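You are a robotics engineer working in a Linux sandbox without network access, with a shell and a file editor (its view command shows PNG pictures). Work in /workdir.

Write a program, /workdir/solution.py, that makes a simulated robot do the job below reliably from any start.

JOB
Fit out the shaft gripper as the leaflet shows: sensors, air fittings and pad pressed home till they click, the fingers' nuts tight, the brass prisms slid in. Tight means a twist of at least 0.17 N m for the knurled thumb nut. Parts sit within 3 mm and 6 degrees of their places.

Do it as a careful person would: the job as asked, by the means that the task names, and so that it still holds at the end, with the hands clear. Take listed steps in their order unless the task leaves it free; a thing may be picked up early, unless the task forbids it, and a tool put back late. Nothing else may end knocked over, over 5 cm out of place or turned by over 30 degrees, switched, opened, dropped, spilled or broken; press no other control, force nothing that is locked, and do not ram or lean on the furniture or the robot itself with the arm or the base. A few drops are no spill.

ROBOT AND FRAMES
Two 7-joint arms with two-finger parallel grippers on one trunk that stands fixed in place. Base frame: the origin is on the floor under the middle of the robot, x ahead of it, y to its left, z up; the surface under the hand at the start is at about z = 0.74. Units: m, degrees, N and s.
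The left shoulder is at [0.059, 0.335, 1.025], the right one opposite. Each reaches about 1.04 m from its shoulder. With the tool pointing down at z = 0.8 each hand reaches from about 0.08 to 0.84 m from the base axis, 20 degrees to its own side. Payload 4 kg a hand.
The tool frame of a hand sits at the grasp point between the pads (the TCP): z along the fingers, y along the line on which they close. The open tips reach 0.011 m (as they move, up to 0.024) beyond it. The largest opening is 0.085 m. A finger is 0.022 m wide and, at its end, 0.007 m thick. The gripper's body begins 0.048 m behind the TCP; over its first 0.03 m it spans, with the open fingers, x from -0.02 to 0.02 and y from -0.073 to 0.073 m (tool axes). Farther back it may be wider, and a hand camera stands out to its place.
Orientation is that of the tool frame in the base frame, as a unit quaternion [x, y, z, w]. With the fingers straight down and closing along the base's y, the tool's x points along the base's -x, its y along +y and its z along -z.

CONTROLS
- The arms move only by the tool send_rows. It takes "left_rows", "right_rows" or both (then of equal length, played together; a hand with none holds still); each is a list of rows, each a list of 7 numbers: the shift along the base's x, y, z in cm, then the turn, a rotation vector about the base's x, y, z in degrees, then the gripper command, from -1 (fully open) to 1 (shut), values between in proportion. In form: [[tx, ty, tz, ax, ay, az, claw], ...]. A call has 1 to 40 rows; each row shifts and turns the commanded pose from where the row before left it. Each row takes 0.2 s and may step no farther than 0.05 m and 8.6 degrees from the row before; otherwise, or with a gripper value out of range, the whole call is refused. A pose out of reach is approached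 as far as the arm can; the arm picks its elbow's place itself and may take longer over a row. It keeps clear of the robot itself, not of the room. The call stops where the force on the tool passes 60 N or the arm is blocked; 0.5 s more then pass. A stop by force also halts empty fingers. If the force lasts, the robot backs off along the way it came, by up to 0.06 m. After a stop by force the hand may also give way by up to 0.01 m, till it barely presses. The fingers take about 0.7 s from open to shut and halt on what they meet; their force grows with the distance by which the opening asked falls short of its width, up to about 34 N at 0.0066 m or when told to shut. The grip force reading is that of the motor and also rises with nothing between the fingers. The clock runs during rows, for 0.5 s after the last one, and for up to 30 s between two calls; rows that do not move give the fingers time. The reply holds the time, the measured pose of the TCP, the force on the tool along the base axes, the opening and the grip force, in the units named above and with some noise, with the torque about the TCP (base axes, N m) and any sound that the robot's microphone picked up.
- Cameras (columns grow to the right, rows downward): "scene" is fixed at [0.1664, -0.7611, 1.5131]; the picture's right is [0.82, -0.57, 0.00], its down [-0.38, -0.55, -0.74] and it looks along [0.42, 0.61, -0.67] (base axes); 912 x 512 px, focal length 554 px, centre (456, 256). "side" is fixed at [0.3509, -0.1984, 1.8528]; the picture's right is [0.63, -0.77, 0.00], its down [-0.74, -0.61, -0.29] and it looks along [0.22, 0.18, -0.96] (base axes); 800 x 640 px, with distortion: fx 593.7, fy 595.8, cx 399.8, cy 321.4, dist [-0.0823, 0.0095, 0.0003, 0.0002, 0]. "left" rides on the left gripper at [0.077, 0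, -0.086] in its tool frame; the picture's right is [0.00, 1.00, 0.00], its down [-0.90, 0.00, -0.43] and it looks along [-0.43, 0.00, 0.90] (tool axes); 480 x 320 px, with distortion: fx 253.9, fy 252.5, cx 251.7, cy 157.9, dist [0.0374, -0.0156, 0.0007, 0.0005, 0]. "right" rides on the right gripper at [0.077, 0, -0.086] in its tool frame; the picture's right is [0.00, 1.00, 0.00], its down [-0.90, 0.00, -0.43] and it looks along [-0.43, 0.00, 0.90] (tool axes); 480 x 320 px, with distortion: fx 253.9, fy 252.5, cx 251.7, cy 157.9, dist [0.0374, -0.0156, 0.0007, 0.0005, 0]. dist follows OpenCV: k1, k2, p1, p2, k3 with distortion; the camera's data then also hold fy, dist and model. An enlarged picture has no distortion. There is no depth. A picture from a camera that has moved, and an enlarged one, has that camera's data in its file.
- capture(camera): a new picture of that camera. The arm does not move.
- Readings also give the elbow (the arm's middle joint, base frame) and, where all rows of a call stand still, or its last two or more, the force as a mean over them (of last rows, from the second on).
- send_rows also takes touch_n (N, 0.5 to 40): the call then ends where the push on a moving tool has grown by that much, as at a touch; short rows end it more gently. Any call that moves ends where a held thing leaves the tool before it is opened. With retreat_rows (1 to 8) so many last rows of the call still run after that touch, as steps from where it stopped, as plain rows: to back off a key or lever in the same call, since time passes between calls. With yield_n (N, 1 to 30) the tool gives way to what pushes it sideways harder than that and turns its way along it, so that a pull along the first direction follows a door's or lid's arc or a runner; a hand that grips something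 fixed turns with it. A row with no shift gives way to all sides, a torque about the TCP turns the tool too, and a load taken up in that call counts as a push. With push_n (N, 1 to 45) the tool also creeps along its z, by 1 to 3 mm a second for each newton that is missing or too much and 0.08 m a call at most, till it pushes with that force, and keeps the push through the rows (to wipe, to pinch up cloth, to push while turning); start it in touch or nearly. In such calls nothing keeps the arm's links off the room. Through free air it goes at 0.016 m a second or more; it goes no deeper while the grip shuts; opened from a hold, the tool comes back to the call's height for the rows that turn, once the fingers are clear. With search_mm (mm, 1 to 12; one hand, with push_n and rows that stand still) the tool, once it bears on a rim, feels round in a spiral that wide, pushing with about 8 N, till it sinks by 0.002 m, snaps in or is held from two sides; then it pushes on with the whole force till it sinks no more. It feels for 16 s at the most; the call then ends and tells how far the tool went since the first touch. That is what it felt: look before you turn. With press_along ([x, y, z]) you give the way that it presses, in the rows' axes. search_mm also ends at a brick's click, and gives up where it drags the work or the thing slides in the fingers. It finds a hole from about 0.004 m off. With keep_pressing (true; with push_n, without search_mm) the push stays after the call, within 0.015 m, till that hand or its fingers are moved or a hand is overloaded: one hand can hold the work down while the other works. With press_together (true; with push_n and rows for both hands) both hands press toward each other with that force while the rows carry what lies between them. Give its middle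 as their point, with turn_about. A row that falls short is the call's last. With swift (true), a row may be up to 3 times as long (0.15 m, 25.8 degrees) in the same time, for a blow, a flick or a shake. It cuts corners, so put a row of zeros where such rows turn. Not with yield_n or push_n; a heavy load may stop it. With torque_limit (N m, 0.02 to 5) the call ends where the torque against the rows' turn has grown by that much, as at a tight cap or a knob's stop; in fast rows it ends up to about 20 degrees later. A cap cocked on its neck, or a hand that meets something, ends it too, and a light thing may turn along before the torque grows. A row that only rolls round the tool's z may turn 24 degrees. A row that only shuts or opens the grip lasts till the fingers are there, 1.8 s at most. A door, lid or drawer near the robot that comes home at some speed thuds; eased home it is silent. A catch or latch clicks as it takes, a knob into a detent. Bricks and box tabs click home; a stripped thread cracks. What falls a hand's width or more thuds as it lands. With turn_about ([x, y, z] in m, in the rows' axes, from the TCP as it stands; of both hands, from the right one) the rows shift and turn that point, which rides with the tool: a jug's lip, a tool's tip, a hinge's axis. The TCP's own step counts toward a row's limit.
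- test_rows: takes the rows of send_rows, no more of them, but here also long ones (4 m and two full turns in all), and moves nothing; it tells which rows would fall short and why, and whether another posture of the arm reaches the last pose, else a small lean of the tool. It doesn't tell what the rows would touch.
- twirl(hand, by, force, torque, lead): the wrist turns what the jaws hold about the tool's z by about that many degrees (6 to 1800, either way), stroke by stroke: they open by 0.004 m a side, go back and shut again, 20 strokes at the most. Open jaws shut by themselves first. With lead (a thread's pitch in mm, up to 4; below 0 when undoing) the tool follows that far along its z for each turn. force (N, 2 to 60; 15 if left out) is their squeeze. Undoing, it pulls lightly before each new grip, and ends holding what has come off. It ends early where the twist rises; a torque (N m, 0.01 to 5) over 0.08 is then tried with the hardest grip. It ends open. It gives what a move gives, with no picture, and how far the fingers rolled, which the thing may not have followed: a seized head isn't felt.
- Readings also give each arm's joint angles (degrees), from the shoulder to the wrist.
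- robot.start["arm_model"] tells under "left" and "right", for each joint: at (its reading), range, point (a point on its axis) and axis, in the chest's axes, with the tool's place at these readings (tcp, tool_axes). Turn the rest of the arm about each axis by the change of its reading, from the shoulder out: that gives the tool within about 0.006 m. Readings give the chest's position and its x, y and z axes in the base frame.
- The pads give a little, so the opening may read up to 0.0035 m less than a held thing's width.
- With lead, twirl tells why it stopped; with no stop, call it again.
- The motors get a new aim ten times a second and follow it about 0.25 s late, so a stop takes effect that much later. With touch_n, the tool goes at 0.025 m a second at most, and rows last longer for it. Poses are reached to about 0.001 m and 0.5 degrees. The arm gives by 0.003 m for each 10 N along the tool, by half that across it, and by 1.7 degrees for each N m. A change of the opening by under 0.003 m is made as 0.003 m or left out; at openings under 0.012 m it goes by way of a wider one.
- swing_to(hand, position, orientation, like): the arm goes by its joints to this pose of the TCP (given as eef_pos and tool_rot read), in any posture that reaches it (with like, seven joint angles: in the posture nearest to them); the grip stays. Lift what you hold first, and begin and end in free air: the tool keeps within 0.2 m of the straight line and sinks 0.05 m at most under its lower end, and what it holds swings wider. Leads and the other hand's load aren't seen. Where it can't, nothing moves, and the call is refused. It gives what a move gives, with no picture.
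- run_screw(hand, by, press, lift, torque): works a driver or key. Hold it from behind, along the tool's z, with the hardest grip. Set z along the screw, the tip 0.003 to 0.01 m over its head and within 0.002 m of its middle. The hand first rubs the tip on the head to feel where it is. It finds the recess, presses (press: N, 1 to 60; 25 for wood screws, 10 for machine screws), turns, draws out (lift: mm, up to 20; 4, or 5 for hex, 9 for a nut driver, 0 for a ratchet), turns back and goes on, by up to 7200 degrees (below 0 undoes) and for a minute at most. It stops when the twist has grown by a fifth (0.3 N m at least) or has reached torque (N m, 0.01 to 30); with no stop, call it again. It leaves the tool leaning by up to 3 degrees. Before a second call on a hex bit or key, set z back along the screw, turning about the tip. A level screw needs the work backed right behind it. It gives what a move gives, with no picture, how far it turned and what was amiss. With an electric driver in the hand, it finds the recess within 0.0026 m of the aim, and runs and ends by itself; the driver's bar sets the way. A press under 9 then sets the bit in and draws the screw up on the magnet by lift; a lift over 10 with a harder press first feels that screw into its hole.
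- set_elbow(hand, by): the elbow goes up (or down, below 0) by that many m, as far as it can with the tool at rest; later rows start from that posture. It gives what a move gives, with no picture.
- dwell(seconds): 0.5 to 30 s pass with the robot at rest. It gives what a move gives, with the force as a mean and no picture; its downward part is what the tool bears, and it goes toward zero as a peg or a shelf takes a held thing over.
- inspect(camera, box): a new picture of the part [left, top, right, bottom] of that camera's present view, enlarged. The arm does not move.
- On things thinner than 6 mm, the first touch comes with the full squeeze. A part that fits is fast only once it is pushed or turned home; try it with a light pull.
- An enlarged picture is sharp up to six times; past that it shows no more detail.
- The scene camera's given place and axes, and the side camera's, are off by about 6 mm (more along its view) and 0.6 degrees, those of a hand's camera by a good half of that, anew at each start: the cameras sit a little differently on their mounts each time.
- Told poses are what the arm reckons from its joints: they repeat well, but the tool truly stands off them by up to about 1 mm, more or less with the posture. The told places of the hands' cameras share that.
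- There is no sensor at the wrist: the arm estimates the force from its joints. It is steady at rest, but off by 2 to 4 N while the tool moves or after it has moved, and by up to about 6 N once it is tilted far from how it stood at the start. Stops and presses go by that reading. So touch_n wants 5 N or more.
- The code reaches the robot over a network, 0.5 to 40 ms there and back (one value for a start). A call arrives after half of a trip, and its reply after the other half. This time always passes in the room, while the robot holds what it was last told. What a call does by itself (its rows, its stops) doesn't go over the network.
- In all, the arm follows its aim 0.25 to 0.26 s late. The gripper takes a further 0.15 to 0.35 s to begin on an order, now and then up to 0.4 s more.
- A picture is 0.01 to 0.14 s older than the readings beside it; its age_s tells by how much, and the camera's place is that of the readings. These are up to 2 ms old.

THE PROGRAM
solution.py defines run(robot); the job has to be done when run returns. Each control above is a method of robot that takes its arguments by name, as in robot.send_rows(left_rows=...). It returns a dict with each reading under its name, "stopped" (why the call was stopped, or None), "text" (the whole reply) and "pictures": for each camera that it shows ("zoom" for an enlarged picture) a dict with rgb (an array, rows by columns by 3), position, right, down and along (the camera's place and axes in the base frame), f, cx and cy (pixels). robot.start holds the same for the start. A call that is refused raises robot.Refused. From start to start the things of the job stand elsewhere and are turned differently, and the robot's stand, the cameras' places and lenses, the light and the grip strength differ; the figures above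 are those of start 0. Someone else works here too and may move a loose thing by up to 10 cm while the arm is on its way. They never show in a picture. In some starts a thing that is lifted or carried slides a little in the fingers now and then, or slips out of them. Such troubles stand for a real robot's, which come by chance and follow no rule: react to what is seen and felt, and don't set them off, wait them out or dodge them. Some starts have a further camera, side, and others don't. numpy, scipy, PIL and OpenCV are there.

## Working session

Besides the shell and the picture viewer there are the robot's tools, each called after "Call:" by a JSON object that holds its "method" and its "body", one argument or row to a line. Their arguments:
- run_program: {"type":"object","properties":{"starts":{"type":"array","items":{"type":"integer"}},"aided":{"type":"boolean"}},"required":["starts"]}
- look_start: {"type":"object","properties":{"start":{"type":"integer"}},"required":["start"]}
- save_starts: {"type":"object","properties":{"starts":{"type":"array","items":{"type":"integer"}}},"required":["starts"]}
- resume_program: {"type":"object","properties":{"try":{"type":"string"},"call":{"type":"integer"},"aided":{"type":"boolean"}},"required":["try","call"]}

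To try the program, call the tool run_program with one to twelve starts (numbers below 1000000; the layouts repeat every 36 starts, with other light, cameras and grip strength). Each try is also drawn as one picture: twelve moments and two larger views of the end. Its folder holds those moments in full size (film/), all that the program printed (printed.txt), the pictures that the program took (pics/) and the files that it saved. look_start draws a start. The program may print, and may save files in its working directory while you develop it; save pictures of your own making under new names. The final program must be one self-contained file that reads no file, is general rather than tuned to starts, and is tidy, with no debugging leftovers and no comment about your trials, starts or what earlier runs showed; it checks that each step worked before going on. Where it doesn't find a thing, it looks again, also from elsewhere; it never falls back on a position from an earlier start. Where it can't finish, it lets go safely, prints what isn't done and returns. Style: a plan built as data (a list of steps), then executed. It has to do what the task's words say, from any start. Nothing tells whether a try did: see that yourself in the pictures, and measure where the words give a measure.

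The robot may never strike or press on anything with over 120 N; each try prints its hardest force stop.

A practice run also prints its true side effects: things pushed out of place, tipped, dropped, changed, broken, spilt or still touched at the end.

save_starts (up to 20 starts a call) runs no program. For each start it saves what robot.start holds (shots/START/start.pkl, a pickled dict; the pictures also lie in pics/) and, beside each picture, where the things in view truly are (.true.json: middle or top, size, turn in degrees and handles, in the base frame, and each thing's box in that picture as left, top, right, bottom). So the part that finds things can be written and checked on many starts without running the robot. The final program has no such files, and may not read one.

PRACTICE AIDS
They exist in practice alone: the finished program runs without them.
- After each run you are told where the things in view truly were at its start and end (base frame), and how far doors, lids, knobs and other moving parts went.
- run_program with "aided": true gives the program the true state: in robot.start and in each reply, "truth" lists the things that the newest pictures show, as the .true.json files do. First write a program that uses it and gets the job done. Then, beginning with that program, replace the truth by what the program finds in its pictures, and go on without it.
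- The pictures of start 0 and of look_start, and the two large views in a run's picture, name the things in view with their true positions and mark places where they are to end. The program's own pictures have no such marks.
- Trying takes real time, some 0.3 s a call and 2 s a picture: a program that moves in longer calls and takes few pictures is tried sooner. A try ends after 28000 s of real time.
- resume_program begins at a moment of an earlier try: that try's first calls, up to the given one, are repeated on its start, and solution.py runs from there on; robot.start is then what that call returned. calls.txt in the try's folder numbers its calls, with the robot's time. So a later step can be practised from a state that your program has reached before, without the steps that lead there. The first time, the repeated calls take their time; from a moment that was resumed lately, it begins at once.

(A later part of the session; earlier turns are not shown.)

```bash
cd /workdir && ls && wc -l src/*.py dev/*.py && cat build.py && cat dev/hook.py && cat dev/drop.py
```

```text
build.py
dev
pics
runs
shots
solution.py
src
src_013
start0
v
    97 src/a_geom.py
   156 src/b_shape.py
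   105 src/c_kit.py
   140 src/d_fit.py
   268 src/e_find.py
   225 src/f_hand.py
   106 src/g_plan.py
   228 src/h_bench.py
   296 src/i_look.py
   391 src/j_job.py
    31 dev/ba0.py
    42 dev/base0.py
     9 dev/blk.py
     9 dev/brief.py
    10 dev/calls.py
    58 dev/drop.py
    39 dev/hook.py
    10 dev/lg.py
    40 dev/lib.py
    45 dev/meas.py
    36 dev/meas_body.py
    41 dev/meas_body2.py
    13 dev/meas_body3.py
    49 dev/meas_parts.py
    10 dev/mont.py
    12 dev/sh.py
    16 dev/t1.py
     7 dev/t2.py
    63 dev/t3.py
    17 dev/t4.py
    13 dev/t5.py
    22 dev/t6.py
    21 dev/t7.py
    16 dev/t8.py
     9 dev/t_bv.py
    18 dev/t_cal.py
    11 dev/t_chg.py
    11 dev/t_elb.py
    16 dev/t_false.py
    24 dev/t_find.py
     9 dev/t_grip.py
    13 dev/t_held.py
    16 dev/t_keys.py
    13 dev/t_lay.py
    17 dev/t_loc.py
    18 dev/t_map.py
    17 dev/t_noplan.py
    14 dev/t_nut.py
    29 dev/t_plan.py
    28 dev/t_post.py
    12 dev/t_sens.py
    11 dev/t_tq.py
    19 dev/tri.py
  2946 total
import sys,glob,re
src=''.join(open(f).read() for f in sorted(glob.glob('/workdir/src/[a-y]_*.py')))
if len(sys.argv)>1:
    out=src+open('/workdir/dev/hook.py').read()+''.join(open(f'/workdir/dev/{a}.py').read() for a in sys.argv[1:])
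else:
    out=''.join(l for l in src.splitlines(True) if not re.match(r'\s*(note|keep)\(',l))
    assert not re.search(r'\b(note|keep|wdelta|delta)\(|\.n\b',out), re.findall(r'.*(?:\b(?:note|keep|wdelta|delta)\(|\.n\b).*',out)
open('/workdir/solution.py','w').write(out)
import builtins,dis
g={}; code=compile(out,'solution.py','exec'); import types; m=types.ModuleType('solution'); sys.modules['solution']=m; exec(code,m.__dict__)
def walk(c):
    for i in dis.get_instructions(c):
        if i.opname=='LOAD_GLOBAL' and i.argval not in m.__dict__ and not hasattr(builtins,i.argval): print('UNDEFINED',i.argval,c.co_name)
    for k in c.co_consts:
        if hasattr(k,'co_code'): walk(k)
walk(code)
for a in sorted(set(re.findall(r'(?:self|hand|load|fitter|room|view|grasp|thing|kind|move|step|found)\.(\w+)',out))):
    if not re.search(r'def %s\b|self\.%s\b[^=\n]*= |^    %s: '%(a,a,a),out,re.M) and a not in('n','mean','min','max','sum'): print('attr?',a)
print(len(out.splitlines()),'lines')

# ---- dev hooks
import pickle, time, traceback, sys
np.set_printoptions(suppress=True,linewidth=200,precision=3)
LOG=[]; KEPT=[]; SNAPS=[]; CALLS=[]; NOW=[0.]
def note(*a): print(f'[{len(CALLS)} {NOW[0]:.0f}s p{len(LOG)}]',*a,flush=True)
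def keep(*a): KEPT.append(a)
class Spy:
    def __init__(s,r): s._r=r
    def __getattr__(s,n):
        f=getattr(s._r,n)
        if n in('start','Refused'): return f
        def g(**k):
            r=f(**k); NOW[0]=r.get('time_s',NOW[0]); CALLS.append((n,k,{a:b for a,b in r.items() if a not in('pictures','text')}))
            if r.get('heard'): note('HEARD',r['heard'])
            if r.get('stopped') and 'as much as was asked' not in r['stopped']: note('STOPPED',r['stopped'][:150])
            return r
        return g
_look=Hand.look
def look(self,*a,**k):
    v=_look(self,*a,**k); v.n=len(LOG)
    LOG.append((self.name,dict(f=v.f,cx=v.centre[0]+.5,cy=v.centre[1]+.5),v.tool,v.opening,self.camera_in_tool)); return v
Hand.look=look
def state(W):
    return dict(call=len(CALLS),pic=len(LOG),body=W.body,body_for={h.name:b for h,b in W.body_for.items()},holder=W.holder,loose=[(t.kind.name,t.pose,t.score) for t in W.loose],
        fitted={PLAN.index(s):T for s,T in W.fitted.items()},hand=W.hand and W.hand.name,claw={h.name:h.claw for h in W.hands},bare=W.bare,foreign=W.foreign,mount={h.name:h.mount_error for h in W.hands})
def dump(W):
    SNAPS.append(state(W)); pickle.dump((LOG,SNAPS[-1],SNAPS,KEPT,CALLS),open('log.pkl','wb'))
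def restore(W,path,i=None):
    d=pickle.load(open(path,'rb')); st=d[1] if i is None else d[2][i]
    K={k.name:k for k in KINDS}
    W.body=st['body']; W.holder=st['holder']; W.bare,W.foreign=st['bare'],st['foreign']
    W.loose=[Thing(K[n],T,s) for n,T,s in st['loose']]; W.fitted={PLAN[i]:T for i,T in st['fitted'].items()}; W.hand=next(h for h in W.hands if h.name==st['hand'])
    base=(W.bare,W.foreign); W.map_bench=lambda:None
    for h in W.hands: h.claw=st['claw'][h.name]
    for h in W.hands: h.mount_error=st['mount'][h.name]; W.body_for[h]=st['body_for'][h.name]
def delta(A,B): 
    D=inverse(A)@B; return np.round(np.r_[D[:3,3]*1000,Rotation.from_matrix(D[:3,:3]).as_rotvec(degrees=True)],1)+0
def wdelta(A,B): return np.round(np.r_[(B[:3,3]-A[:3,3])*1000,turn_between(A,B)],1)+0
RNG=np.random.default_rng()
DROP={'armed':False,'rows':(4,13)}
_travel=Workplace.travel
def travel(self,hand,goal,load=(),descend=True):
    if len(load) and DROP['armed']:
        DROP['armed']=False
        def play(steps):
            k=int(min(RNG.integers(*DROP['rows']),len(steps)-2))-1
            op=1-2*(hand.opening+.012)/WIDEST
            rows=[[float(v) for v in (*(np.array(s[:3])*100),*s[3:],1.0 if i<k else op)] for i,s in enumerate(steps[:k+3])]
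            hand.read(hand.robot.send_rows(**{hand.name+'_rows':rows})); hand.hold_still(2); hand.set_opening(0)
            note('DROPPED row',k,np.round(apply(inverse(self.body),hand.pose[:3,3]),3))
            raise Trouble('dropped')
        hand.play=play
        try: return _travel(self,hand,goal,load,descend)
        finally: del hand.play
    return _travel(self,hand,goal,load,descend)
Workplace.travel=travel
_search=Workplace.search
def search(self,kind,near=None):
    p=len(LOG); keep('search',p,kind.name,near,state(self))
    r=_search(self,kind,near)
    note('SEARCH',kind.name,'near' if near is not None else 'all',r,'pics',p,len(LOG),*((np.round(apply(inverse(self.body),self.loose[-1].middle),3),round(tilt_of(self.loose[-1].pose)),round(self.loose[-1].score,2)) if r else ()))
    if not r and near is not None and EXTRA:
        for roll in (60,-60,130):
            h=self.face(apply(self.body,BODY.middle),.16,roll); v=h.look(); v=h.look(apply(self.body,BODY.corners),.02); keep('bodyview',v.n,kind.name,state(self))
    return r
Workplace.search=search
EXTRA=True
Fitter.tighten=lambda s,st:None
ORDER=(0,1,3,5,7,11,15)
def run(robot):
    W=Fitter(Spy(robot))
    try:
        W.survey(); dump(W)
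        note('FOUND',[sum(t.kind is k for t in W.loose) for k in KINDS])
        for i in ORDER:
            DROP['armed']=True
            if PLAN[i].kind is not PADS:   # practise on the dropped part
                def choose(step,_c=Fitter.choose):
                    if W.leads:
                        before=list(W.loose)
                        while W.leads: W.search(*W.leads.pop())
                        new=[t for t in W.loose if t not in before]
                        if new: W.only=True
                        for t in before:
                            if t.kind is step.kind and new: t.spare=True
                    return _c(W,step)
                W.choose=choose
            ok=W.persist(W.advance,PLAN[i]); dump(W)
            for t in W.loose: t.spare=False
            if not ok: note('FAILED',i)
    except Exception: traceback.print_exc(file=sys.stdout)
    dump(W); print(' '*3000)
_pt=plan_transfer
def plan_transfer(hands,thing,goals,room,onward=None,best=Transfer(np.inf)):
    return best if getattr(thing,'spare',False) else _pt(hands,thing,goals,room,onward,best)
ATTEMPTS=7
```

```bash
cd /workdir && cat src/j_job.py
```

```text
# ---------------------------------------------------------------- carrying out the steps

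ATTEMPTS = 12
DETOUR = 14.0
PUSH = {"press": 30.0, "set": 12.0, "screw": 8.0, "slide": 12.0}
AIMS = [(0, 0), (0, 0), (1, 0), (-1, 0), (0, 1), (0, -1)]
HOME = 2 * MM
NUT_WIDTH, THREAD, PITCH, TIGHT = 24.6 * MM, 6 * MM, 1 * MM, 0.17


@dataclass
class Load:
    """A part between the jaws."""
    hand: Hand
    kind: Kind
    grasp: Grasp
    in_tool: np.ndarray

    @property
    def pose(self):
        return self.hand.pose @ self.in_tool

    @property
    def outline(self):
        return apply(self.in_tool, self.kind.shape.samples[:, :3])

    def tool_for(self, T, height=0.0):
        return raised(T @ inverse(self.in_tool), height)


class Fitter(Workplace):
    def __init__(self, robot):
        super().__init__(robot)
        self.leads = []     # where parts went missing, as (kind, place)

    def persist(self, work, *arguments):
        """Repeats a piece of work until it tells that it is done, getting clear after each mishap."""
        for _ in range(ATTEMPTS):
            try:
                if work(*arguments):
                    return True
            except self.mishaps as trouble:
                note("TROUBLE", trouble)
                print(f"Trouble: {trouble}.")
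                with suppress(*self.mishaps):
                    self.withdraw()
                if isinstance(trouble, DeadEnd):
                    break
        return False

    def advance(self, step):
        """Makes the next move toward a step; tells whether the step is then seen to be done."""
        note("STEP", step)
        if step not in self.fitted:
            self.bring(self.choose(step), step)
        if step in self.fitted and step.action == "screw":
            self.tighten(step)
        return step in self.fitted

    def stand_clear(self):
        for hand in sorted(self.hands, key=lambda hand: hand is not self.hand):
            self.park(hand)
            hand.set_opening(WIDEST)
        return True

    def lost(self, kind, place, how):
        self.leads.append((kind, place))
        return Trouble(f"the {kind.name} {how}")

    def withdraw(self):
        """Lets go of whatever a hand holds, after setting it down, and lifts the hand clear."""
        for hand in self.hands:
            if hand.holds:
                hand.feel(raised(hand.pose, TABLE_Z + 0.02 - hand.pose[2, 3]))
                hand.set_opening(hand.opening + RELEASE_GAP)
            if hand.pose[2, 3] < 0.92:
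                hand.move(*(hand.eased(raised(hand.pose, height)) for height in (0.02, 0.05)))

    # -- choosing

    def at_hand(self, kind):
        """The loose parts of a kind, the surest first, and how many more are needed."""
        wanted = sum(step.kind is kind and step not in self.fitted for step in PLAN)
        things = sorted((t for t in self.loose if t.kind is kind), key=lambda t: -t.score)[:wanted]
        return things, wanted - len(things)

    def choose(self, step):
        """The next move toward a step: a part straight to its seat, or else to a better place or attitude."""
        while self.leads:
            kind, place = self.leads.pop()
            if self.at_hand(kind)[1]:
                self.search(kind, place)
        seats = [self.body @ step.seat @ turn for turn in step.kind.alike]
        while True:
            things, missing = self.at_hand(step.kind)
            for group in ([t for t in things if t.fallen], things):
                move = Transfer(np.inf)
                for thing in (t for t in group if t.upright):
                    move = plan_transfer(self.hands, thing, seats, self.room(but=thing), best=move)
                for thing in group if move.cost > 2 * DETOUR else ():
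                    move = self.plan_aside(thing, self.room(but=thing), seats, move)
                move = (self.make_way(step, move.thing) or move) if move.hand else self.uncover(group)
                if move:
                    return move
            if not missing or not self.search(step.kind, self.body[:3, 3]):
                raise DeadEnd(f"no {step.kind.name} is to be had")

    def plan_aside(self, thing, room, seats=None, best=Transfer(np.inf)):
        """The easiest way to stand a thing on a clear spot, turned to suit the seats, or at least to lay it there."""
        kind, spot = thing.kind, flat(*self.clear_spot(thing, room), 0)
        for rank, rest in enumerate(rests_of(kind)[:1 if thing.upright else None]):
            goals = spot @ np.array(all_round(rest, 30))
            onward = np.full(len(goals), DETOUR)
            if rank:
                onward += 100 + 10 * rank + 2 * max(tilt_of(rest) - 90, 0) + 25 * goals[:, 0, 2]
            elif seats:
                ahead = [plan_transfer(self.hands, Thing(kind, T), seats, room).cost for T in goals[:1 if kind.round else None]]
                onward += np.minimum(ahead, np.inf if thing.upright else 40)
            if onward.min() < best.cost:
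                best = plan_transfer(self.hands, thing, goals, room, onward, best)
        return best

    def uncover(self, things):
        """A move that takes a neighbour away from parts that cannot be got at."""
        for thing in things:
            for other in sorted(self.loose, key=lambda t: norm(t.middle - thing.middle))[1:]:
                if norm(other.middle - thing.middle) < thing.kind.shape.radius + other.kind.shape.radius + 0.02:
                    move = self.plan_aside(other, self.room(but=other))
                    if move.hand:
                        note("UNCOVER", other.kind.name)
                        return move
        return None

    def make_way(self, step, chosen):
        """A move that gets a loose part away from the body if the step's part would shut it in."""
        near = [t for t in self.loose if t is not chosen and norm(t.middle - (self.body @ step.seat)[:3, 3]) < 0.2]
        fixed = [(BODY, self.body)] + [(s.kind.shape, self.body @ s.seat) for s in (*self.fitted, step)]
        before, after = Room(self.foreign, fixed[:-1]), Room(self.foreign, fixed)
        for thing in near:
            if self.plan_aside(thing, after).cost > self.plan_aside(thing, before).cost + 20:
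                move = self.plan_aside(thing, self.room(but=thing))
                if move.hand:
                    note("MAKE WAY", thing.kind.name)
                    return move
        return None

    # -- taking and putting down

    def bring(self, move, step):
        in_body = inverse(self.body) @ move.goal
        load = self.take(move)
        try:
            if not move.to_seat:
                return self.set_down(load, move.goal)
            clicked = self.insert(load, step, in_body)
        except self.mishaps as trouble:
            if not load.hand.holds:
                raise self.lost(load.kind, load.pose[:3, 3], "slipped out of the jaws") from trouble
            note("GIVE UP", trouble)
            move.hand.shunned.append(move.goal @ move.grasp.tool)
            self.set_down(load, move.start)
            self.refind_body()
            raise
        self.release(load)
        self.confirm(step, clicked)

    def take(self, move):
        hand, thing, grasp, shape = move.hand, move.thing, move.grasp, move.thing.kind.shape
        note("take", hand.name, "cost", round(move.cost), "lean", round(180 - tilt_of(move.start @ grasp.tool)), round(180 - tilt_of(move.goal @ grasp.tool)), grasp.grip.across, grasp.grip.at, grasp.grip.aside, thing.middle, "seat" if move.to_seat else move.goal[:3, 3])
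        self.use(hand)
        hand.set_opening(grasp.width + grasp.gap, wait=False)
        hand.shunned.append(move.start @ grasp.tool)
        self.travel(hand, hand.eased(raised(move.start @ grasp.tool, LOOK_HEIGHT)))
        view, covers = hand.look(apply(move.start, shape.corners), 0.01), self.standing(but=thing)
        found = max((refine([view], shape, T, ON_BENCH, (3, 2, 1, 0.6, 0.4), covers)
                     for T in (move.start, recognise(view, shape, [move.start], thing.middle, 0.008, covers).pose)),
                    key=lambda f: f.score)
        note("pre", view.n, round(found.score, 2), wdelta(move.start, found.pose))
        if found.score < LIKELY:
            self.loose.remove(thing)
            hand.shunned.pop()
            raise self.lost(thing.kind, thing.middle, "is no longer where it was")
        thing.pose = found.pose
        tool = found.pose @ grasp.tool
        hand.move(hand.eased(raised(tool, LOOK_HEIGHT - 0.01)))
        short = hand.feel(hand.eased(raised(tool, 0.02)), tool)
        if short > 0.002:
            raise Trouble("the jaws met something on the way down")
        hand.set_opening(0)
        self.loose.remove(thing)
        if abs(hand.opening - grasp.width) > 0.003:
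            hand.set_opening(max(hand.opening, grasp.width) + grasp.gap)
            raise self.lost(thing.kind, thing.middle, "is not between the jaws")
        hand.shunned.pop()
        off = inverse(hand.pose) @ tool
        centred = pose(off[:3, 3] * (1, 0, 1), turn_between(np.eye(4), off) * (0, 1, 0))
        load = Load(hand, thing.kind, grasp, centred @ inverse(grasp.tool))
        self.watch(load, [0])
        return load

    def watch(self, load, slides=range(-4, 13, 2)):
        """Looks how the part sits in the jaws now; slides (mm) are how far down it may have gone."""
        hand, shape, covers = load.hand, load.kind.shape, self.standing()
        if not hand.holds:
            raise Trouble(f"the {load.kind.name} is not in the jaws")
        view = hand.look(apply(load.pose, shape.corners), 0.008)
        tries = [(refine([view], shape, raised(load.pose, -slide * MM), (3e-4, 2e-4, 1e-3 if slide else 2e-4, 0.1, 0.2, 0.1),
                         (0.8, 0.5, 0.4), covers, hand.pose), 0.05 * bool(slide)) for slide in slides]
        found = max(tries, key=lambda t: t[0].score - t[1])[0]
        swung = refine([view], shape, found.pose, (0.002, 2e-4, 0.002, 0.1, 3, 0.1), (3, 2, 1, 0.6, 0.4), covers, hand.pose)
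        note("watch", view.n, round(found.score, 2), wdelta(load.pose, found.pose)[:3], round(swung.score, 2), hand.opening)
        keep("held", view.n, load.kind.name, load.in_tool)
        found = swung if swung.score > found.score + 0.15 else found
        if found.score > 0.4:
            load.in_tool = inverse(hand.pose) @ found.pose

    def release(self, load):
        hand = load.hand
        hand.set_opening(load.grasp.width + RELEASE_GAP)
        hand.move(*(hand.eased(raised(hand.pose, height)) for height in (0.015, 0.035)))

    def set_down(self, load, goal):
        hand = load.hand
        self.travel(hand, hand.eased(load.tool_for(goal, 0.03)), load.outline)
        self.watch(load)
        hand.move(hand.eased(load.tool_for(goal, 0.02)))
        hand.feel(load.tool_for(goal, -0.002), touch=5)
        note("down", wdelta(goal, load.pose))
        self.enter(Thing(load.kind, goal))
        self.release(load)

    # -- seating

    def insert(self, load, step, in_body):
        """Brings the held part over its seat and down as far as it goes; tells whether it clicked."""
        hand, lead_in = load.hand, load.kind.lead_in * MM
        end = THREAD if step.action == "screw" else load.grasp.let_go

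        def seat():
            return self.body @ self.play(step) @ in_body

        def sight(margin, reach):
            self.watch(load)
            view, covers = hand.look(seat()[:3, 3], margin), [(load.kind.shape, load.pose)]
            seen = self.follow_body([view], reach, covers)
            self.follow_finger(view, step, covers)
            return seen

        self.travel(hand, load.tool_for(seat(), lead_in + 0.02), load.outline, descend=False)
        if not sight(0.09, 5) and not self.follow_body([hand.look()], 12, [(load.kind.shape, load.pose)]):
            raise Trouble("the body is no longer where it was")
        hand.move(hand.eased(load.tool_for(seat(), lead_in + 0.015)), load.tool_for(seat(), lead_in + 0.005))
        for aim in AIMS:
            sight(0.055, 1.5)
            target = shifted(seat(), np.r_[aim, 0] * MM)
            hand.settle_at(load.tool_for(target, lead_in + 0.002))
            free, clicks = hand.force, hand.clicks
            note("miss", wdelta(target, load.pose), free)
            if hand.feel(load.tool_for(target, end - 0.004)) > 0.005 or step.action == "press":
                hand.press(PUSH[step.action], load.tool_for(target, end - 0.005)[2, 3], free)
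            note("at", wdelta(target, load.pose), hand.force)
            if step.action == "press" and hand.clicks > clicks:
                return True
            if step.action == "press" or (load.pose - target)[2, 3] > end + HOME:
                self.watch(load, range(-20, 13, 2))
            if (load.pose - target)[2, 3] < (lead_in - 0.004 if step.action == "press" else end + HOME):
                return False
            hand.move(raised(hand.pose, 0.004), load.tool_for(target, lead_in + 0.005))
        raise Trouble(f"the {load.kind.name} does not go in")

    def finger_under(self, step):
        return next((s for s in self.fitted if step.kind is PRISMS and np.allclose(s.seat @ PRISM_IN_FINGER, step.seat)), None)

    def play(self, step):
        """How far the finger that takes a step's part stands off its own seat."""
        finger = self.finger_under(step)
        return self.fitted[finger] @ inverse(finger.seat) if finger else np.eye(4)

    def follow_finger(self, view, step, covers):
        finger = self.finger_under(step)
        if finger:
            found = refine([view], FINGER, self.body @ self.fitted[finger], (5e-4, 5e-4, 1e-5, 1e-3, 1e-3, 1),
                           (1.5, 1, 0.6, 0.4), self.standing(but=finger) + covers)
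            note("finger", round(found.score, 2), delta(self.body @ step.seat, found.pose @ PRISM_IN_FINGER)[[0, 1, 5]])
            if found.score > LIKELY:
                self.fitted[finger] = inverse(self.body) @ found.pose

    def inspect(self, step, heights=(0, 4, 8, 12)):
        """Where a step's part is, if it is seen over its seat, from where the hand is or else from elsewhere."""
        shape = step.kind.shape
        for roll in (None, 60, -60):
            seat = self.body @ self.play(step) @ step.seat
            if roll is not None:
                self.follow_body([self.face(apply(seat, shape.middle), 0.1, roll).look()], 12)
            view = self.hand.look(apply(seat, shape.corners), 0.015)
            found = max((refine([view], shape, raised(seat, height * MM), (4e-4, 4e-4, 0.004, 0.3, 0.3, 1),
                                (3, 2, 1, 0.6, 0.4), self.standing(but=step)) for height in heights), key=lambda f: f.score)
            note("check", view.n, round(found.score, 2), delta(seat, found.pose))
            if found.score > LIKELY:
                return found.pose, (found.pose - seat)[2, 3]
        self.fitted.pop(step, None)
        raise self.lost(step.kind, seat[:3, 3], "is not on its seat")

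    def confirm(self, step, clicked):
        """Makes sure that a part that was let go is home, and pushes it there if it is not."""
        end = THREAD * (step.action == "screw")
        seen, height = self.inspect(step)
        if (step.action == "press" and not clicked) or (step.action == "slide" and height > HOME):
            clicked = self.push_home(step, seen) and step.action == "press"
            seen, height = self.inspect(step)
        if height > end + 1.5 * HOME and not clicked:
            self.enter(Thing(step.kind, seen))
            raise Trouble(f"the {step.kind.name} stands {height / MM:.0f} mm above its seat")
        self.fitted[step] = raised(inverse(self.body) @ seen, end - height)

    def push_home(self, step, seen):
        """Presses on top of a part with the shut jaws; tells whether it clicked."""
        hand, shape = self.hand, step.kind.shape
        tips = jaws_outline(0.0) @ hand.pose[:3, :3].T
        tip = tips[tips[:, 2] < tips[:, 2].min() + MM].mean(0)
        touching = hand.pose.copy()
        touching[:3, 3] = apply(seen, shape.corners[:, 2].max() * UP) - tip
        hand.move(hand.eased(raised(touching, 0.01)))
        hand.set_opening(0)
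        free, clicks = hand.force, hand.clicks
        deepest = raised(touching, (self.body @ step.seat - seen)[2, 3] - 0.004)
        hand.feel(hand.eased(touching), deepest)
        hand.press(1.2 * PUSH[step.action], deepest[2, 3], free)
        note("pushed", wdelta(deepest, hand.pose))
        hand.move(hand.eased(raised(touching, 0.03)))
        hand.set_opening(0.045)
        return hand.clicks > clicks

    # -- the nuts

    def tighten(self, step):
        """Runs a nut down its stud and turns on, till the twist is felt and the nut is seen to be down."""
        hand, stroke = plan_stroke(self.hands, self.body @ step.seat, self.room(but=step))
        if not hand:
            raise Trouble("no hand can turn the nut")
        stroke, middle = inverse(self.body) @ stroke, len(stroke) // 2
        height = (self.fitted[step] - step.seat)[2, 3]
        self.use(hand)
        hand.set_opening(NUT_WIDTH + PICK_GAP, wait=False)
        self.travel(hand, hand.eased(raised(self.body @ stroke[middle], 0.03)))
        self.follow_body([hand.look((self.body @ step.seat)[:3, 3], 0.07)], 3)
        stroke = self.body @ stroke
        note("stroke", hand.name, len(stroke), round(180 - tilt_of(stroke[0])))
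        hand.move(hand.eased(raised(stroke[middle], height + 0.012)), *(raised(T, height) for T in stroke[middle::-1]))
        twists = []
        while len(twists) < 2 or (len(twists) < 6 and np.mean(twists) < TIGHT):
            hand.set_opening(0)
            if abs(hand.opening - NUT_WIDTH) > 0.003:
                break
            if height > -0.1 * MM:
                self.sweep(hand, [raised(T, height) for T in stroke], push=0.002, readings=1)
                height -= PITCH * norm(turn_between(stroke[0], stroke[-1])) / 360
            else:
                twists.append(self.sweep(hand, stroke, pace=1.3) - self.sweep(hand, stroke))
        note("twists", np.array(twists))
        hand.set_opening(NUT_WIDTH + RELEASE_GAP)
        hand.move(*stroke[:middle + 1], *(hand.eased(raised(stroke[middle], up)) for up in (0.015, 0.035)))
        _, height = self.inspect(step, (0, 3, 6))
        self.fitted[step] = raised(step.seat, np.clip(height, 0, THREAD))
        if height > HOME or np.mean(twists or 0) < TIGHT:
            raise Trouble("the nut is not tight")

    @staticmethod
    def sweep(hand, stroke, push=0.0, pace=8.5, readings=6):
        """Turns the hand through a stroke, opens it and goes back; tells the mean torque against the turn."""
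        torques = []
        for leg in np.array_split(hand.steps_through([raised(T, -push) for T in stroke[1:]], turn_pace=pace), readings):
            hand.play(leg)
            torques.append(hand.torque[2])
        hand.set_opening(NUT_WIDTH + RELEASE_GAP)
        hand.move(*stroke[::-1])
        return np.mean(torques)


def run(robot):
    fitter, to_do = Fitter(robot), list(PLAN)
    if fitter.persist(fitter.survey):
        while to_do and fitter.persist(fitter.advance, to_do[0]):
            to_do.pop(0)
    fitter.persist(fitter.stand_clear)
    for step in to_do:
        print(f"Not done: {step}.")
    if not to_do:
        print("The shaft gripper is fitted out.")
```

```bash
cd /workdir && cat src/i_look.py
```

```text
# ---------------------------------------------------------------- looking over the bench

PARK = (0.44, 0.52, 1.07, 120)
STATIONS = [(0.37, 0.12, 1.06, 30), (0.67, 0.12, 1.02, 35), (0.67, 0.42, 1.02, 55), (0.42, 0.45, 1.06, 60)]
OTHER_STATIONS = [(0.5, 0.5, 1.04, 230), (0.7, 0.3, 1.0, 250), (0.62, 0.0, 1.02, 170), (0.42, 0.2, 1.02, 280)]


class Workplace:
    """The two hands and what they have seen: the body, the loose parts and all that is in the way."""

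    def __init__(self, robot):
        self.hands = [Hand(robot, name) for name in SIDES]
        self.mishaps = (Trouble, robot.Refused)
        self.hand = None        # the one at work
        self.body = self.holder = None
        self.body_for = {}      # the body's pose as each arm reckons it
        self.loose = []
        self.fitted = {}        # for each step, its part's pose in the body's frame
        self.overviews = []     # whole pictures, each with its map of green
        self.first_looks = {}   # for each hand and station, its picture before anything was moved
        self.explained = []     # all that was ever found in the overviews, as (shape, pose)
        self.bare, self.foreign = bare_and_foreign([], [])

    def standing(self, but=None):
        """All known things, as (shape, pose); but leaves out a loose thing, a step's part or a shape."""
        things = [(BODY, self.body), (HOLDER, self.holder)]
        things += [(step.kind.shape, self.body @ T) for step, T in self.fitted.items() if step is not but]
        things += [(thing.kind.shape, thing.pose) for thing in self.loose if thing is not but]
        return [(shape, T) for shape, T in things if T is not None and shape is not but]

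    def room(self, but=None):
        return Room(self.foreign, self.standing(but))

    # -- getting about

    @staticmethod
    def station(hand, place):
        x, y, z, yaw = place
        return pointing_down(x, y * hand.side, z, yaw * hand.side)

    def park(self, hand):
        goal = self.station(hand, PARK)
        if norm((goal - hand.pose)[:3, 3]) > 0.09:
            self.travel(hand, goal)
        if abs(hand.joints[2]) > 45 or hand.joints[1] < 5:
            hand.swing(goal)

    def use(self, hand):
        """Gets the other hand out of this one's way."""
        if hand is not self.hand:
            self.park(self.hands[hand is self.hands[0]])
            self.hand, self.body = hand, self.body_for.get(hand, self.body)

    def travel(self, hand, goal, load=(), descend=True):
        """Goes up, across and down to a goal, with the hand and the points of its load above all that is known."""
        points = np.vstack([hand_outline(hand.opening), np.reshape(load, (-1, 3))])
        room, start = self.room(), hand.pose
        level = max(max(T[2, 3], TABLE_Z + 0.095 - (points @ T[2, :3]).min()) for T in (start, goal))
        for _ in range(4):
            ends = [hand.eased(raised(T, level - T[2, 3])) for T in (start, goal)]
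            lift = 0.012 + max(room.lift_needed(apply(T, points)) for T in hand.path(ends, 0.015)[1])
            if lift < 0.002:
                break
            level += lift
        up, down = ([hand.eased(raised(T, height)) for height in (0.02, 0.05) if T[2, 3] + height < level - 0.01]
                    for T in (start, goal))
        hand.move(*up, *ends, *(down[::-1] + [goal] if descend else []))

    def nearest_hand(self, point):
        return min(self.hands, key=lambda hand: norm(point - hand.shoulder) - 0.06 * (hand is self.hand))

    def face(self, point, distance, roll):
        """Brings a camera to bear on a point; tells whose it is."""
        hand = self.nearest_hand(point)
        self.use(hand)
        self.travel(hand, hand.viewpoint(point, distance, roll), descend=False)
        hand.set_opening(WIDEST)
        return hand

    # -- the body and the cameras

    @staticmethod
    def body_in_view(view):
        T = spot_body(view)
        turns = [T @ flat(0, 0, 0, half + yaw) for half in (0, 180) for yaw in range(-6, 7, 3)]
        found = recognise(view, BODY, turns, apply(T, BODY.middle), 0.09, sigma=(0.01, 0.01, 0.004, 0.3, 0.3, 4), pixel=2 * MM)
        note("spot", view.n, round(found.score, 2), round(found.in_sight, 2))
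        if found.score > SURE and found.in_sight > 0.6:
            return flat(*found.pose[:2, 3], TABLE_Z, yaw_of(found.pose))
        return None

    def find_body(self):
        for place, hand in itertools.product([None] + STATIONS + OTHER_STATIONS, self.hands):
            if place:
                self.use(hand)
                self.travel(hand, self.station(hand, place))
            self.body = self.body_in_view(hand.look())
            if self.body is not None:
                return
        raise DeadEnd("the gripper's body was not found")

    def calibrate(self, hand):
        """Finds how a camera sits on its hand, and where the body is for that hand, from the jaws and the body."""
        of_body, of_jaws = [], []
        for roll, opening in ((120, 0.06), (30, 0.025)):
            self.travel(hand, hand.viewpoint(apply(self.body, (0, 0, DECK_TOP * MM)), 0.17, roll))
            hand.set_opening(opening)
            of_body.append(hand.look(apply(self.body, BODY.corners), 0.01))
            of_jaws.append(hand.look(np.vstack([apply(hand.pose @ T, JAW.corners) for T in jaw_poses(opening)]), 0.01))
            of_jaws[-1].covers = []
        jaws = [(view, T) for view in of_jaws for T in jaw_poses(view.opening)]

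        def error(x):
            return pose(x[:3], x[3:6])

        def body(x):
            return self.body @ pose(x[6:9], x[9:12])

        def jaws_in_camera(x):
            return [inverse(CAMERA_MOUNT @ error(x)) @ T for _, T in jaws]

        def all_in_camera(x):
            return jaws_in_camera(x) + [inverse(v.tool @ CAMERA_MOUNT @ error(x)) @ body(x) for v in of_body]

        sigma = [0.004] * 3 + [0.4] * 3 + [0.01, 0.01, 0.001, 0.05, 0.05, 1.0]
        sightings = [(view, JAW, ()) for view, _ in jaws]
        guesses = itertools.product((-6, -3, 0, 3, 6), (-4, 0, 4), (-6, 0, 6))
        x, _ = max((fit_edges(sightings, jaws_in_camera, sigma, (5, 3, 2, 1), np.pad(guess, (0, 9)) * MM) for guess in guesses),
                   key=lambda fit: support_of(fit[1]))
        sightings += [(view, BODY, ()) for view in of_body]
        x, matches = fit_edges(sightings, all_in_camera, sigma, (8, 5, 3, 2, 1, 0.6, 0.5), x)
        note("CAL", hand.name, np.round(x * np.tile([1000] * 3 + [1] * 3, 2), 2), [round(m.support(), 2) for m in matches])
        if support_of(matches) < LIKELY:
            raise Trouble(f"the {hand.name} camera could not be set against the jaws and the body")
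        hand.mount_error = error(x)
        self.body = self.body_for[hand] = flat(*body(x)[:3, 3], yaw_of(body(x)))

    def follow_body(self, views, reach, covers=()):
        """Brings the body's pose up to date, if it shows within reach (mm) of where it was."""
        sigma = (0.6 * reach * MM, 0.6 * reach * MM, 1e-5, 1e-3, 1e-3, (reach / 5) ** 2)
        reaches = [r for r in (12, 8, 5, 3, 2, 1.5, 1, 0.6, 0.4) if r <= reach]
        found = refine(views, BODY, self.body, sigma, reaches, self.standing(but=BODY) + list(covers))
        note("body", views[0].n, round(found.score, 2), delta(self.body, found.pose)[[0, 1, 5]])
        if found.score > 0.4:
            self.body_for = {hand: found.pose @ inverse(self.body) @ T for hand, T in self.body_for.items()}
            self.body = found.pose
        return found.score > 0.4

    def refind_body(self):
        """Looks for the body round where it was, in case it has been pushed."""
        for roll in (60, -60, 120):
            middle = apply(self.body, BODY.middle)
            hand = self.face(middle, 0.2, roll)
            turns = [self.body @ flat(0, 0, 0, yaw) for yaw in range(-30, 31, 3)]
            found = recognise(hand.look(), BODY, turns, middle, 0.11, pixel=2 * MM)
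            note("refind", round(found.score, 2), delta(self.body, found.pose))
            if found.score > LIKELY:
                moved = flat(*found.pose[:2, 3], self.body[2, 3], yaw_of(found.pose)) @ inverse(self.body)
                self.body, self.body_for = moved @ self.body, {h: moved @ T for h, T in self.body_for.items()}
                return
        raise Trouble("the gripper's body is no longer to be seen")

    # -- the loose parts

    def enter(self, thing):
        self.loose = [other for other in self.loose if norm(thing.middle - other.middle) > 0.012] + [thing]
        self.explained.append((thing.kind.shape, thing.pose))

    def overview(self, hand):
        """A whole picture, from which the places of things that were seen from farther off are bettered."""
        view = hand.look()
        self.overviews.append((view, np.float32(colour_maps(view)["green"])))
        for thing in self.loose:
            distance = norm(thing.middle - view.eye)
            if distance < 0.9 * thing.seen_from:
                found = refine([view], thing.kind.shape, thing.pose, ON_BENCH, (6, 4, 3, 2), self.standing(but=thing))
                if found.score > SURE and found.in_sight > 0.9:
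                    note("   better", thing.kind.name, round(found.score, 2), wdelta(thing.pose, found.pose)[[0, 1, 5]])
                    thing.pose, thing.seen_from = found.pose, distance
        return view

    def sightings(self, view, shape, attitudes, mask, patch):
        """The things of a shape that rest on the bench at the patches of a mask, each from a closer look."""
        for place in blobs(view, mask, np.mean([apply(T, shape.middle)[2] for T in attitudes]), patch, 30 * patch):
            x, y, _ = apply(inverse(self.body), place)
            if abs(x) < 0.45 and abs(y) < 0.65:
                covers = self.standing(but=shape if shape is HOLDER else None)
                closer = self.hand.look(place, 2 * shape.radius)
                found = recognise(closer, shape, attitudes, place, shape.radius, covers)
                note("  ", closer.n, np.round(apply(found.pose, shape.middle), 3), round(tilt_of(found.pose)), round(found.score, 2))
                if found.score > SURE and found.in_sight > 0.6 and (shape is HOLDER or sunk(shape, found.pose, covers) < 0.002):
                    self.explained.append((shape, found.pose))
                    yield found

    def scan(self, view, kind, rests, new=False):
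        """Enters the parts of a kind that rest on the bench in a picture; tells whether there were any."""
        mask = (colour_maps(view)[kind.colour] > 0.5) & (unexplained(view, self.standing(), 56) | new)
        attitudes = [T for rest in rests for T in all_round(rest, 360 if kind.round and abs(rest[2, 2]) > 0.99 else 7.5)]
        known = list(self.loose)
        for found in self.sightings(view, kind.shape, attitudes, mask, kind.patch):
            self.enter(Thing(kind, found.pose, found.score, norm(found.pose[:3, 3] - view.eye)))
        return self.loose != known

    def find_holder(self, view):
        mask = (colour_maps(view)["wood"] > 0.5) & unexplained(view, self.standing(but=HOLDER), 70)
        turns = all_round(flat(0, 0, TABLE_Z), 6)[:30]
        self.holder = next((found.pose for found in self.sightings(view, HOLDER, turns, mask, 1.5e-3)), self.holder)

    def map_bench(self):
        self.bare, self.foreign = bare_and_foreign(self.overviews, self.explained + self.standing())
        for view, _ in self.overviews:
            view.lighten()

    def look_from(self, hand, place):
        self.use(hand)
        self.travel(hand, self.station(hand, place))
        hand.set_opening(WIDEST, wait=hand.opening < WIDEST - 0.002)
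        return self.overview(hand)

    def survey(self):
        for hand in self.hands:
            hand.swing(self.station(hand, (0.42, 0.22, 1.08, 30)))
        self.find_body()
        for hand in self.hands:
            self.use(hand)
            self.calibrate(hand)
            self.explained.append((BODY, self.body))
            for place in STATIONS:
                view = self.first_looks[hand, place] = self.look_from(hand, place)
                if self.holder is None:
                    self.find_holder(view)
                    for x in (-28, 28) if self.holder is not None else ():
                        self.enter(Thing(SENSORS, self.holder @ on_body(x, 0, 8)))
                for kind in (k for k in KINDS if k is not SENSORS):
                    self.scan(view, kind, rests_of(kind)[:1])
        self.map_bench()
        return True

    def study(self, view, kind, new):
        """Looks from three sides at what is new in a picture, for a part that lies on or against something."""
        shape, room = kind.shape, self.room()
        coloured = cv2.dilate(np.uint8(new & (colour_maps(view)[kind.colour] > 0.4)), np.ones((7, 7))) > 0
        for spot in blobs(view, new & coloured, TABLE_Z + 0.04, kind.patch, 0.01)[:3]:
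            on_ray = np.vstack([view.on_level(view.project(spot), TABLE_Z + z * MM) for z in (100, 70, 40, 15)])
            places = [p for p in on_ray if room.lift_needed(p[None]) > -0.03 and not room.blocks(p[None] + 0.012 * UP)]
            if places:
                views = [self.face(np.mean(places, axis=0), 0.1, roll).look(places, 1.3 * shape.radius + 0.01)
                         for roll in (130, 15, -100)]
                found = locate(views, kind, places, self.standing())
                note("STUDY", views[0].n, len(places), np.round(apply(found.pose, shape.middle), 3), round(tilt_of(found.pose)), round(found.score, 2), round(found.in_sight, 2))
                keep("study", views[0].n, kind.name, places, state(self))
                if found.score > LIKELY and found.in_sight > 0.4:
                    self.enter(Thing(kind, found.pose, found.score))
                    return True
        return False

    def lookouts(self, near):
        """Whole pictures, those of the place where a part went missing first, each with what is new in it."""
        def round_about(*ways):
            for distance, roll in ways:
                yield self.overview(self.face(np.r_[near[:2], TABLE_Z], distance, roll)), False

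        def from_stations(stations):
            for hand, place in sorted(itertools.product(self.hands, stations),
                                      key=lambda s: norm((self.station(*s) @ CAMERA_MOUNT)[:2, 3] - near[:2])):
                view, earlier = self.look_from(hand, place), self.first_looks.get((hand, place))
                parts = [(shape, T) for shape, T in self.standing(but=BODY) if shape is not HOLDER]
                yield view, earlier is not None and changed(view, earlier, parts)

        return itertools.chain(round_about((0.2, 60)), from_stations(STATIONS),
                               round_about((0.24, -60), (0.28, 125), (0.28, 0)), from_stations(OTHER_STATIONS))

    def search(self, kind, near):
        """Looks for one more part of a kind; tells whether one turned up."""
        for thing in (t for t in self.loose if not t.fallen):
            thing.seen_from = np.inf
        turned_up = False
        for view, new in self.lookouts(near):
            self.find_holder(view)
            turned_up = self.scan(view, kind, rests_of(kind), new) or self.study(view, kind, new)
            if turned_up:
                break
        self.map_bench()
        return turned_up

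    def clear_spot(self, thing, room):
        """A place on the bare bench, with much room round it, that both hands reach."""
        grid = coarse_grid()[..., :2]
        bench = cv2.morphologyEx(np.uint8(self.bare), cv2.MORPH_CLOSE, np.ones((25, 25)))
        clearance = depth_inside(bench & (room.heights[2::COARSE, 2::COARSE] == 0)) * COARSE * MM
        nearer, farther = np.sort([np.linalg.norm(grid - hand.shoulder[:2], axis=-1) for hand in self.hands], axis=0)
        merit = (np.minimum(clearance, 0.08) - 0.3 * np.maximum(farther - 0.62, 0) - 0.3 * np.maximum(0.45 - nearer, 0)
                 - 0.01 * np.linalg.norm(grid - thing.middle[:2], axis=-1))
        return grid[np.unravel_index(merit.argmax(), merit.shape)]
```

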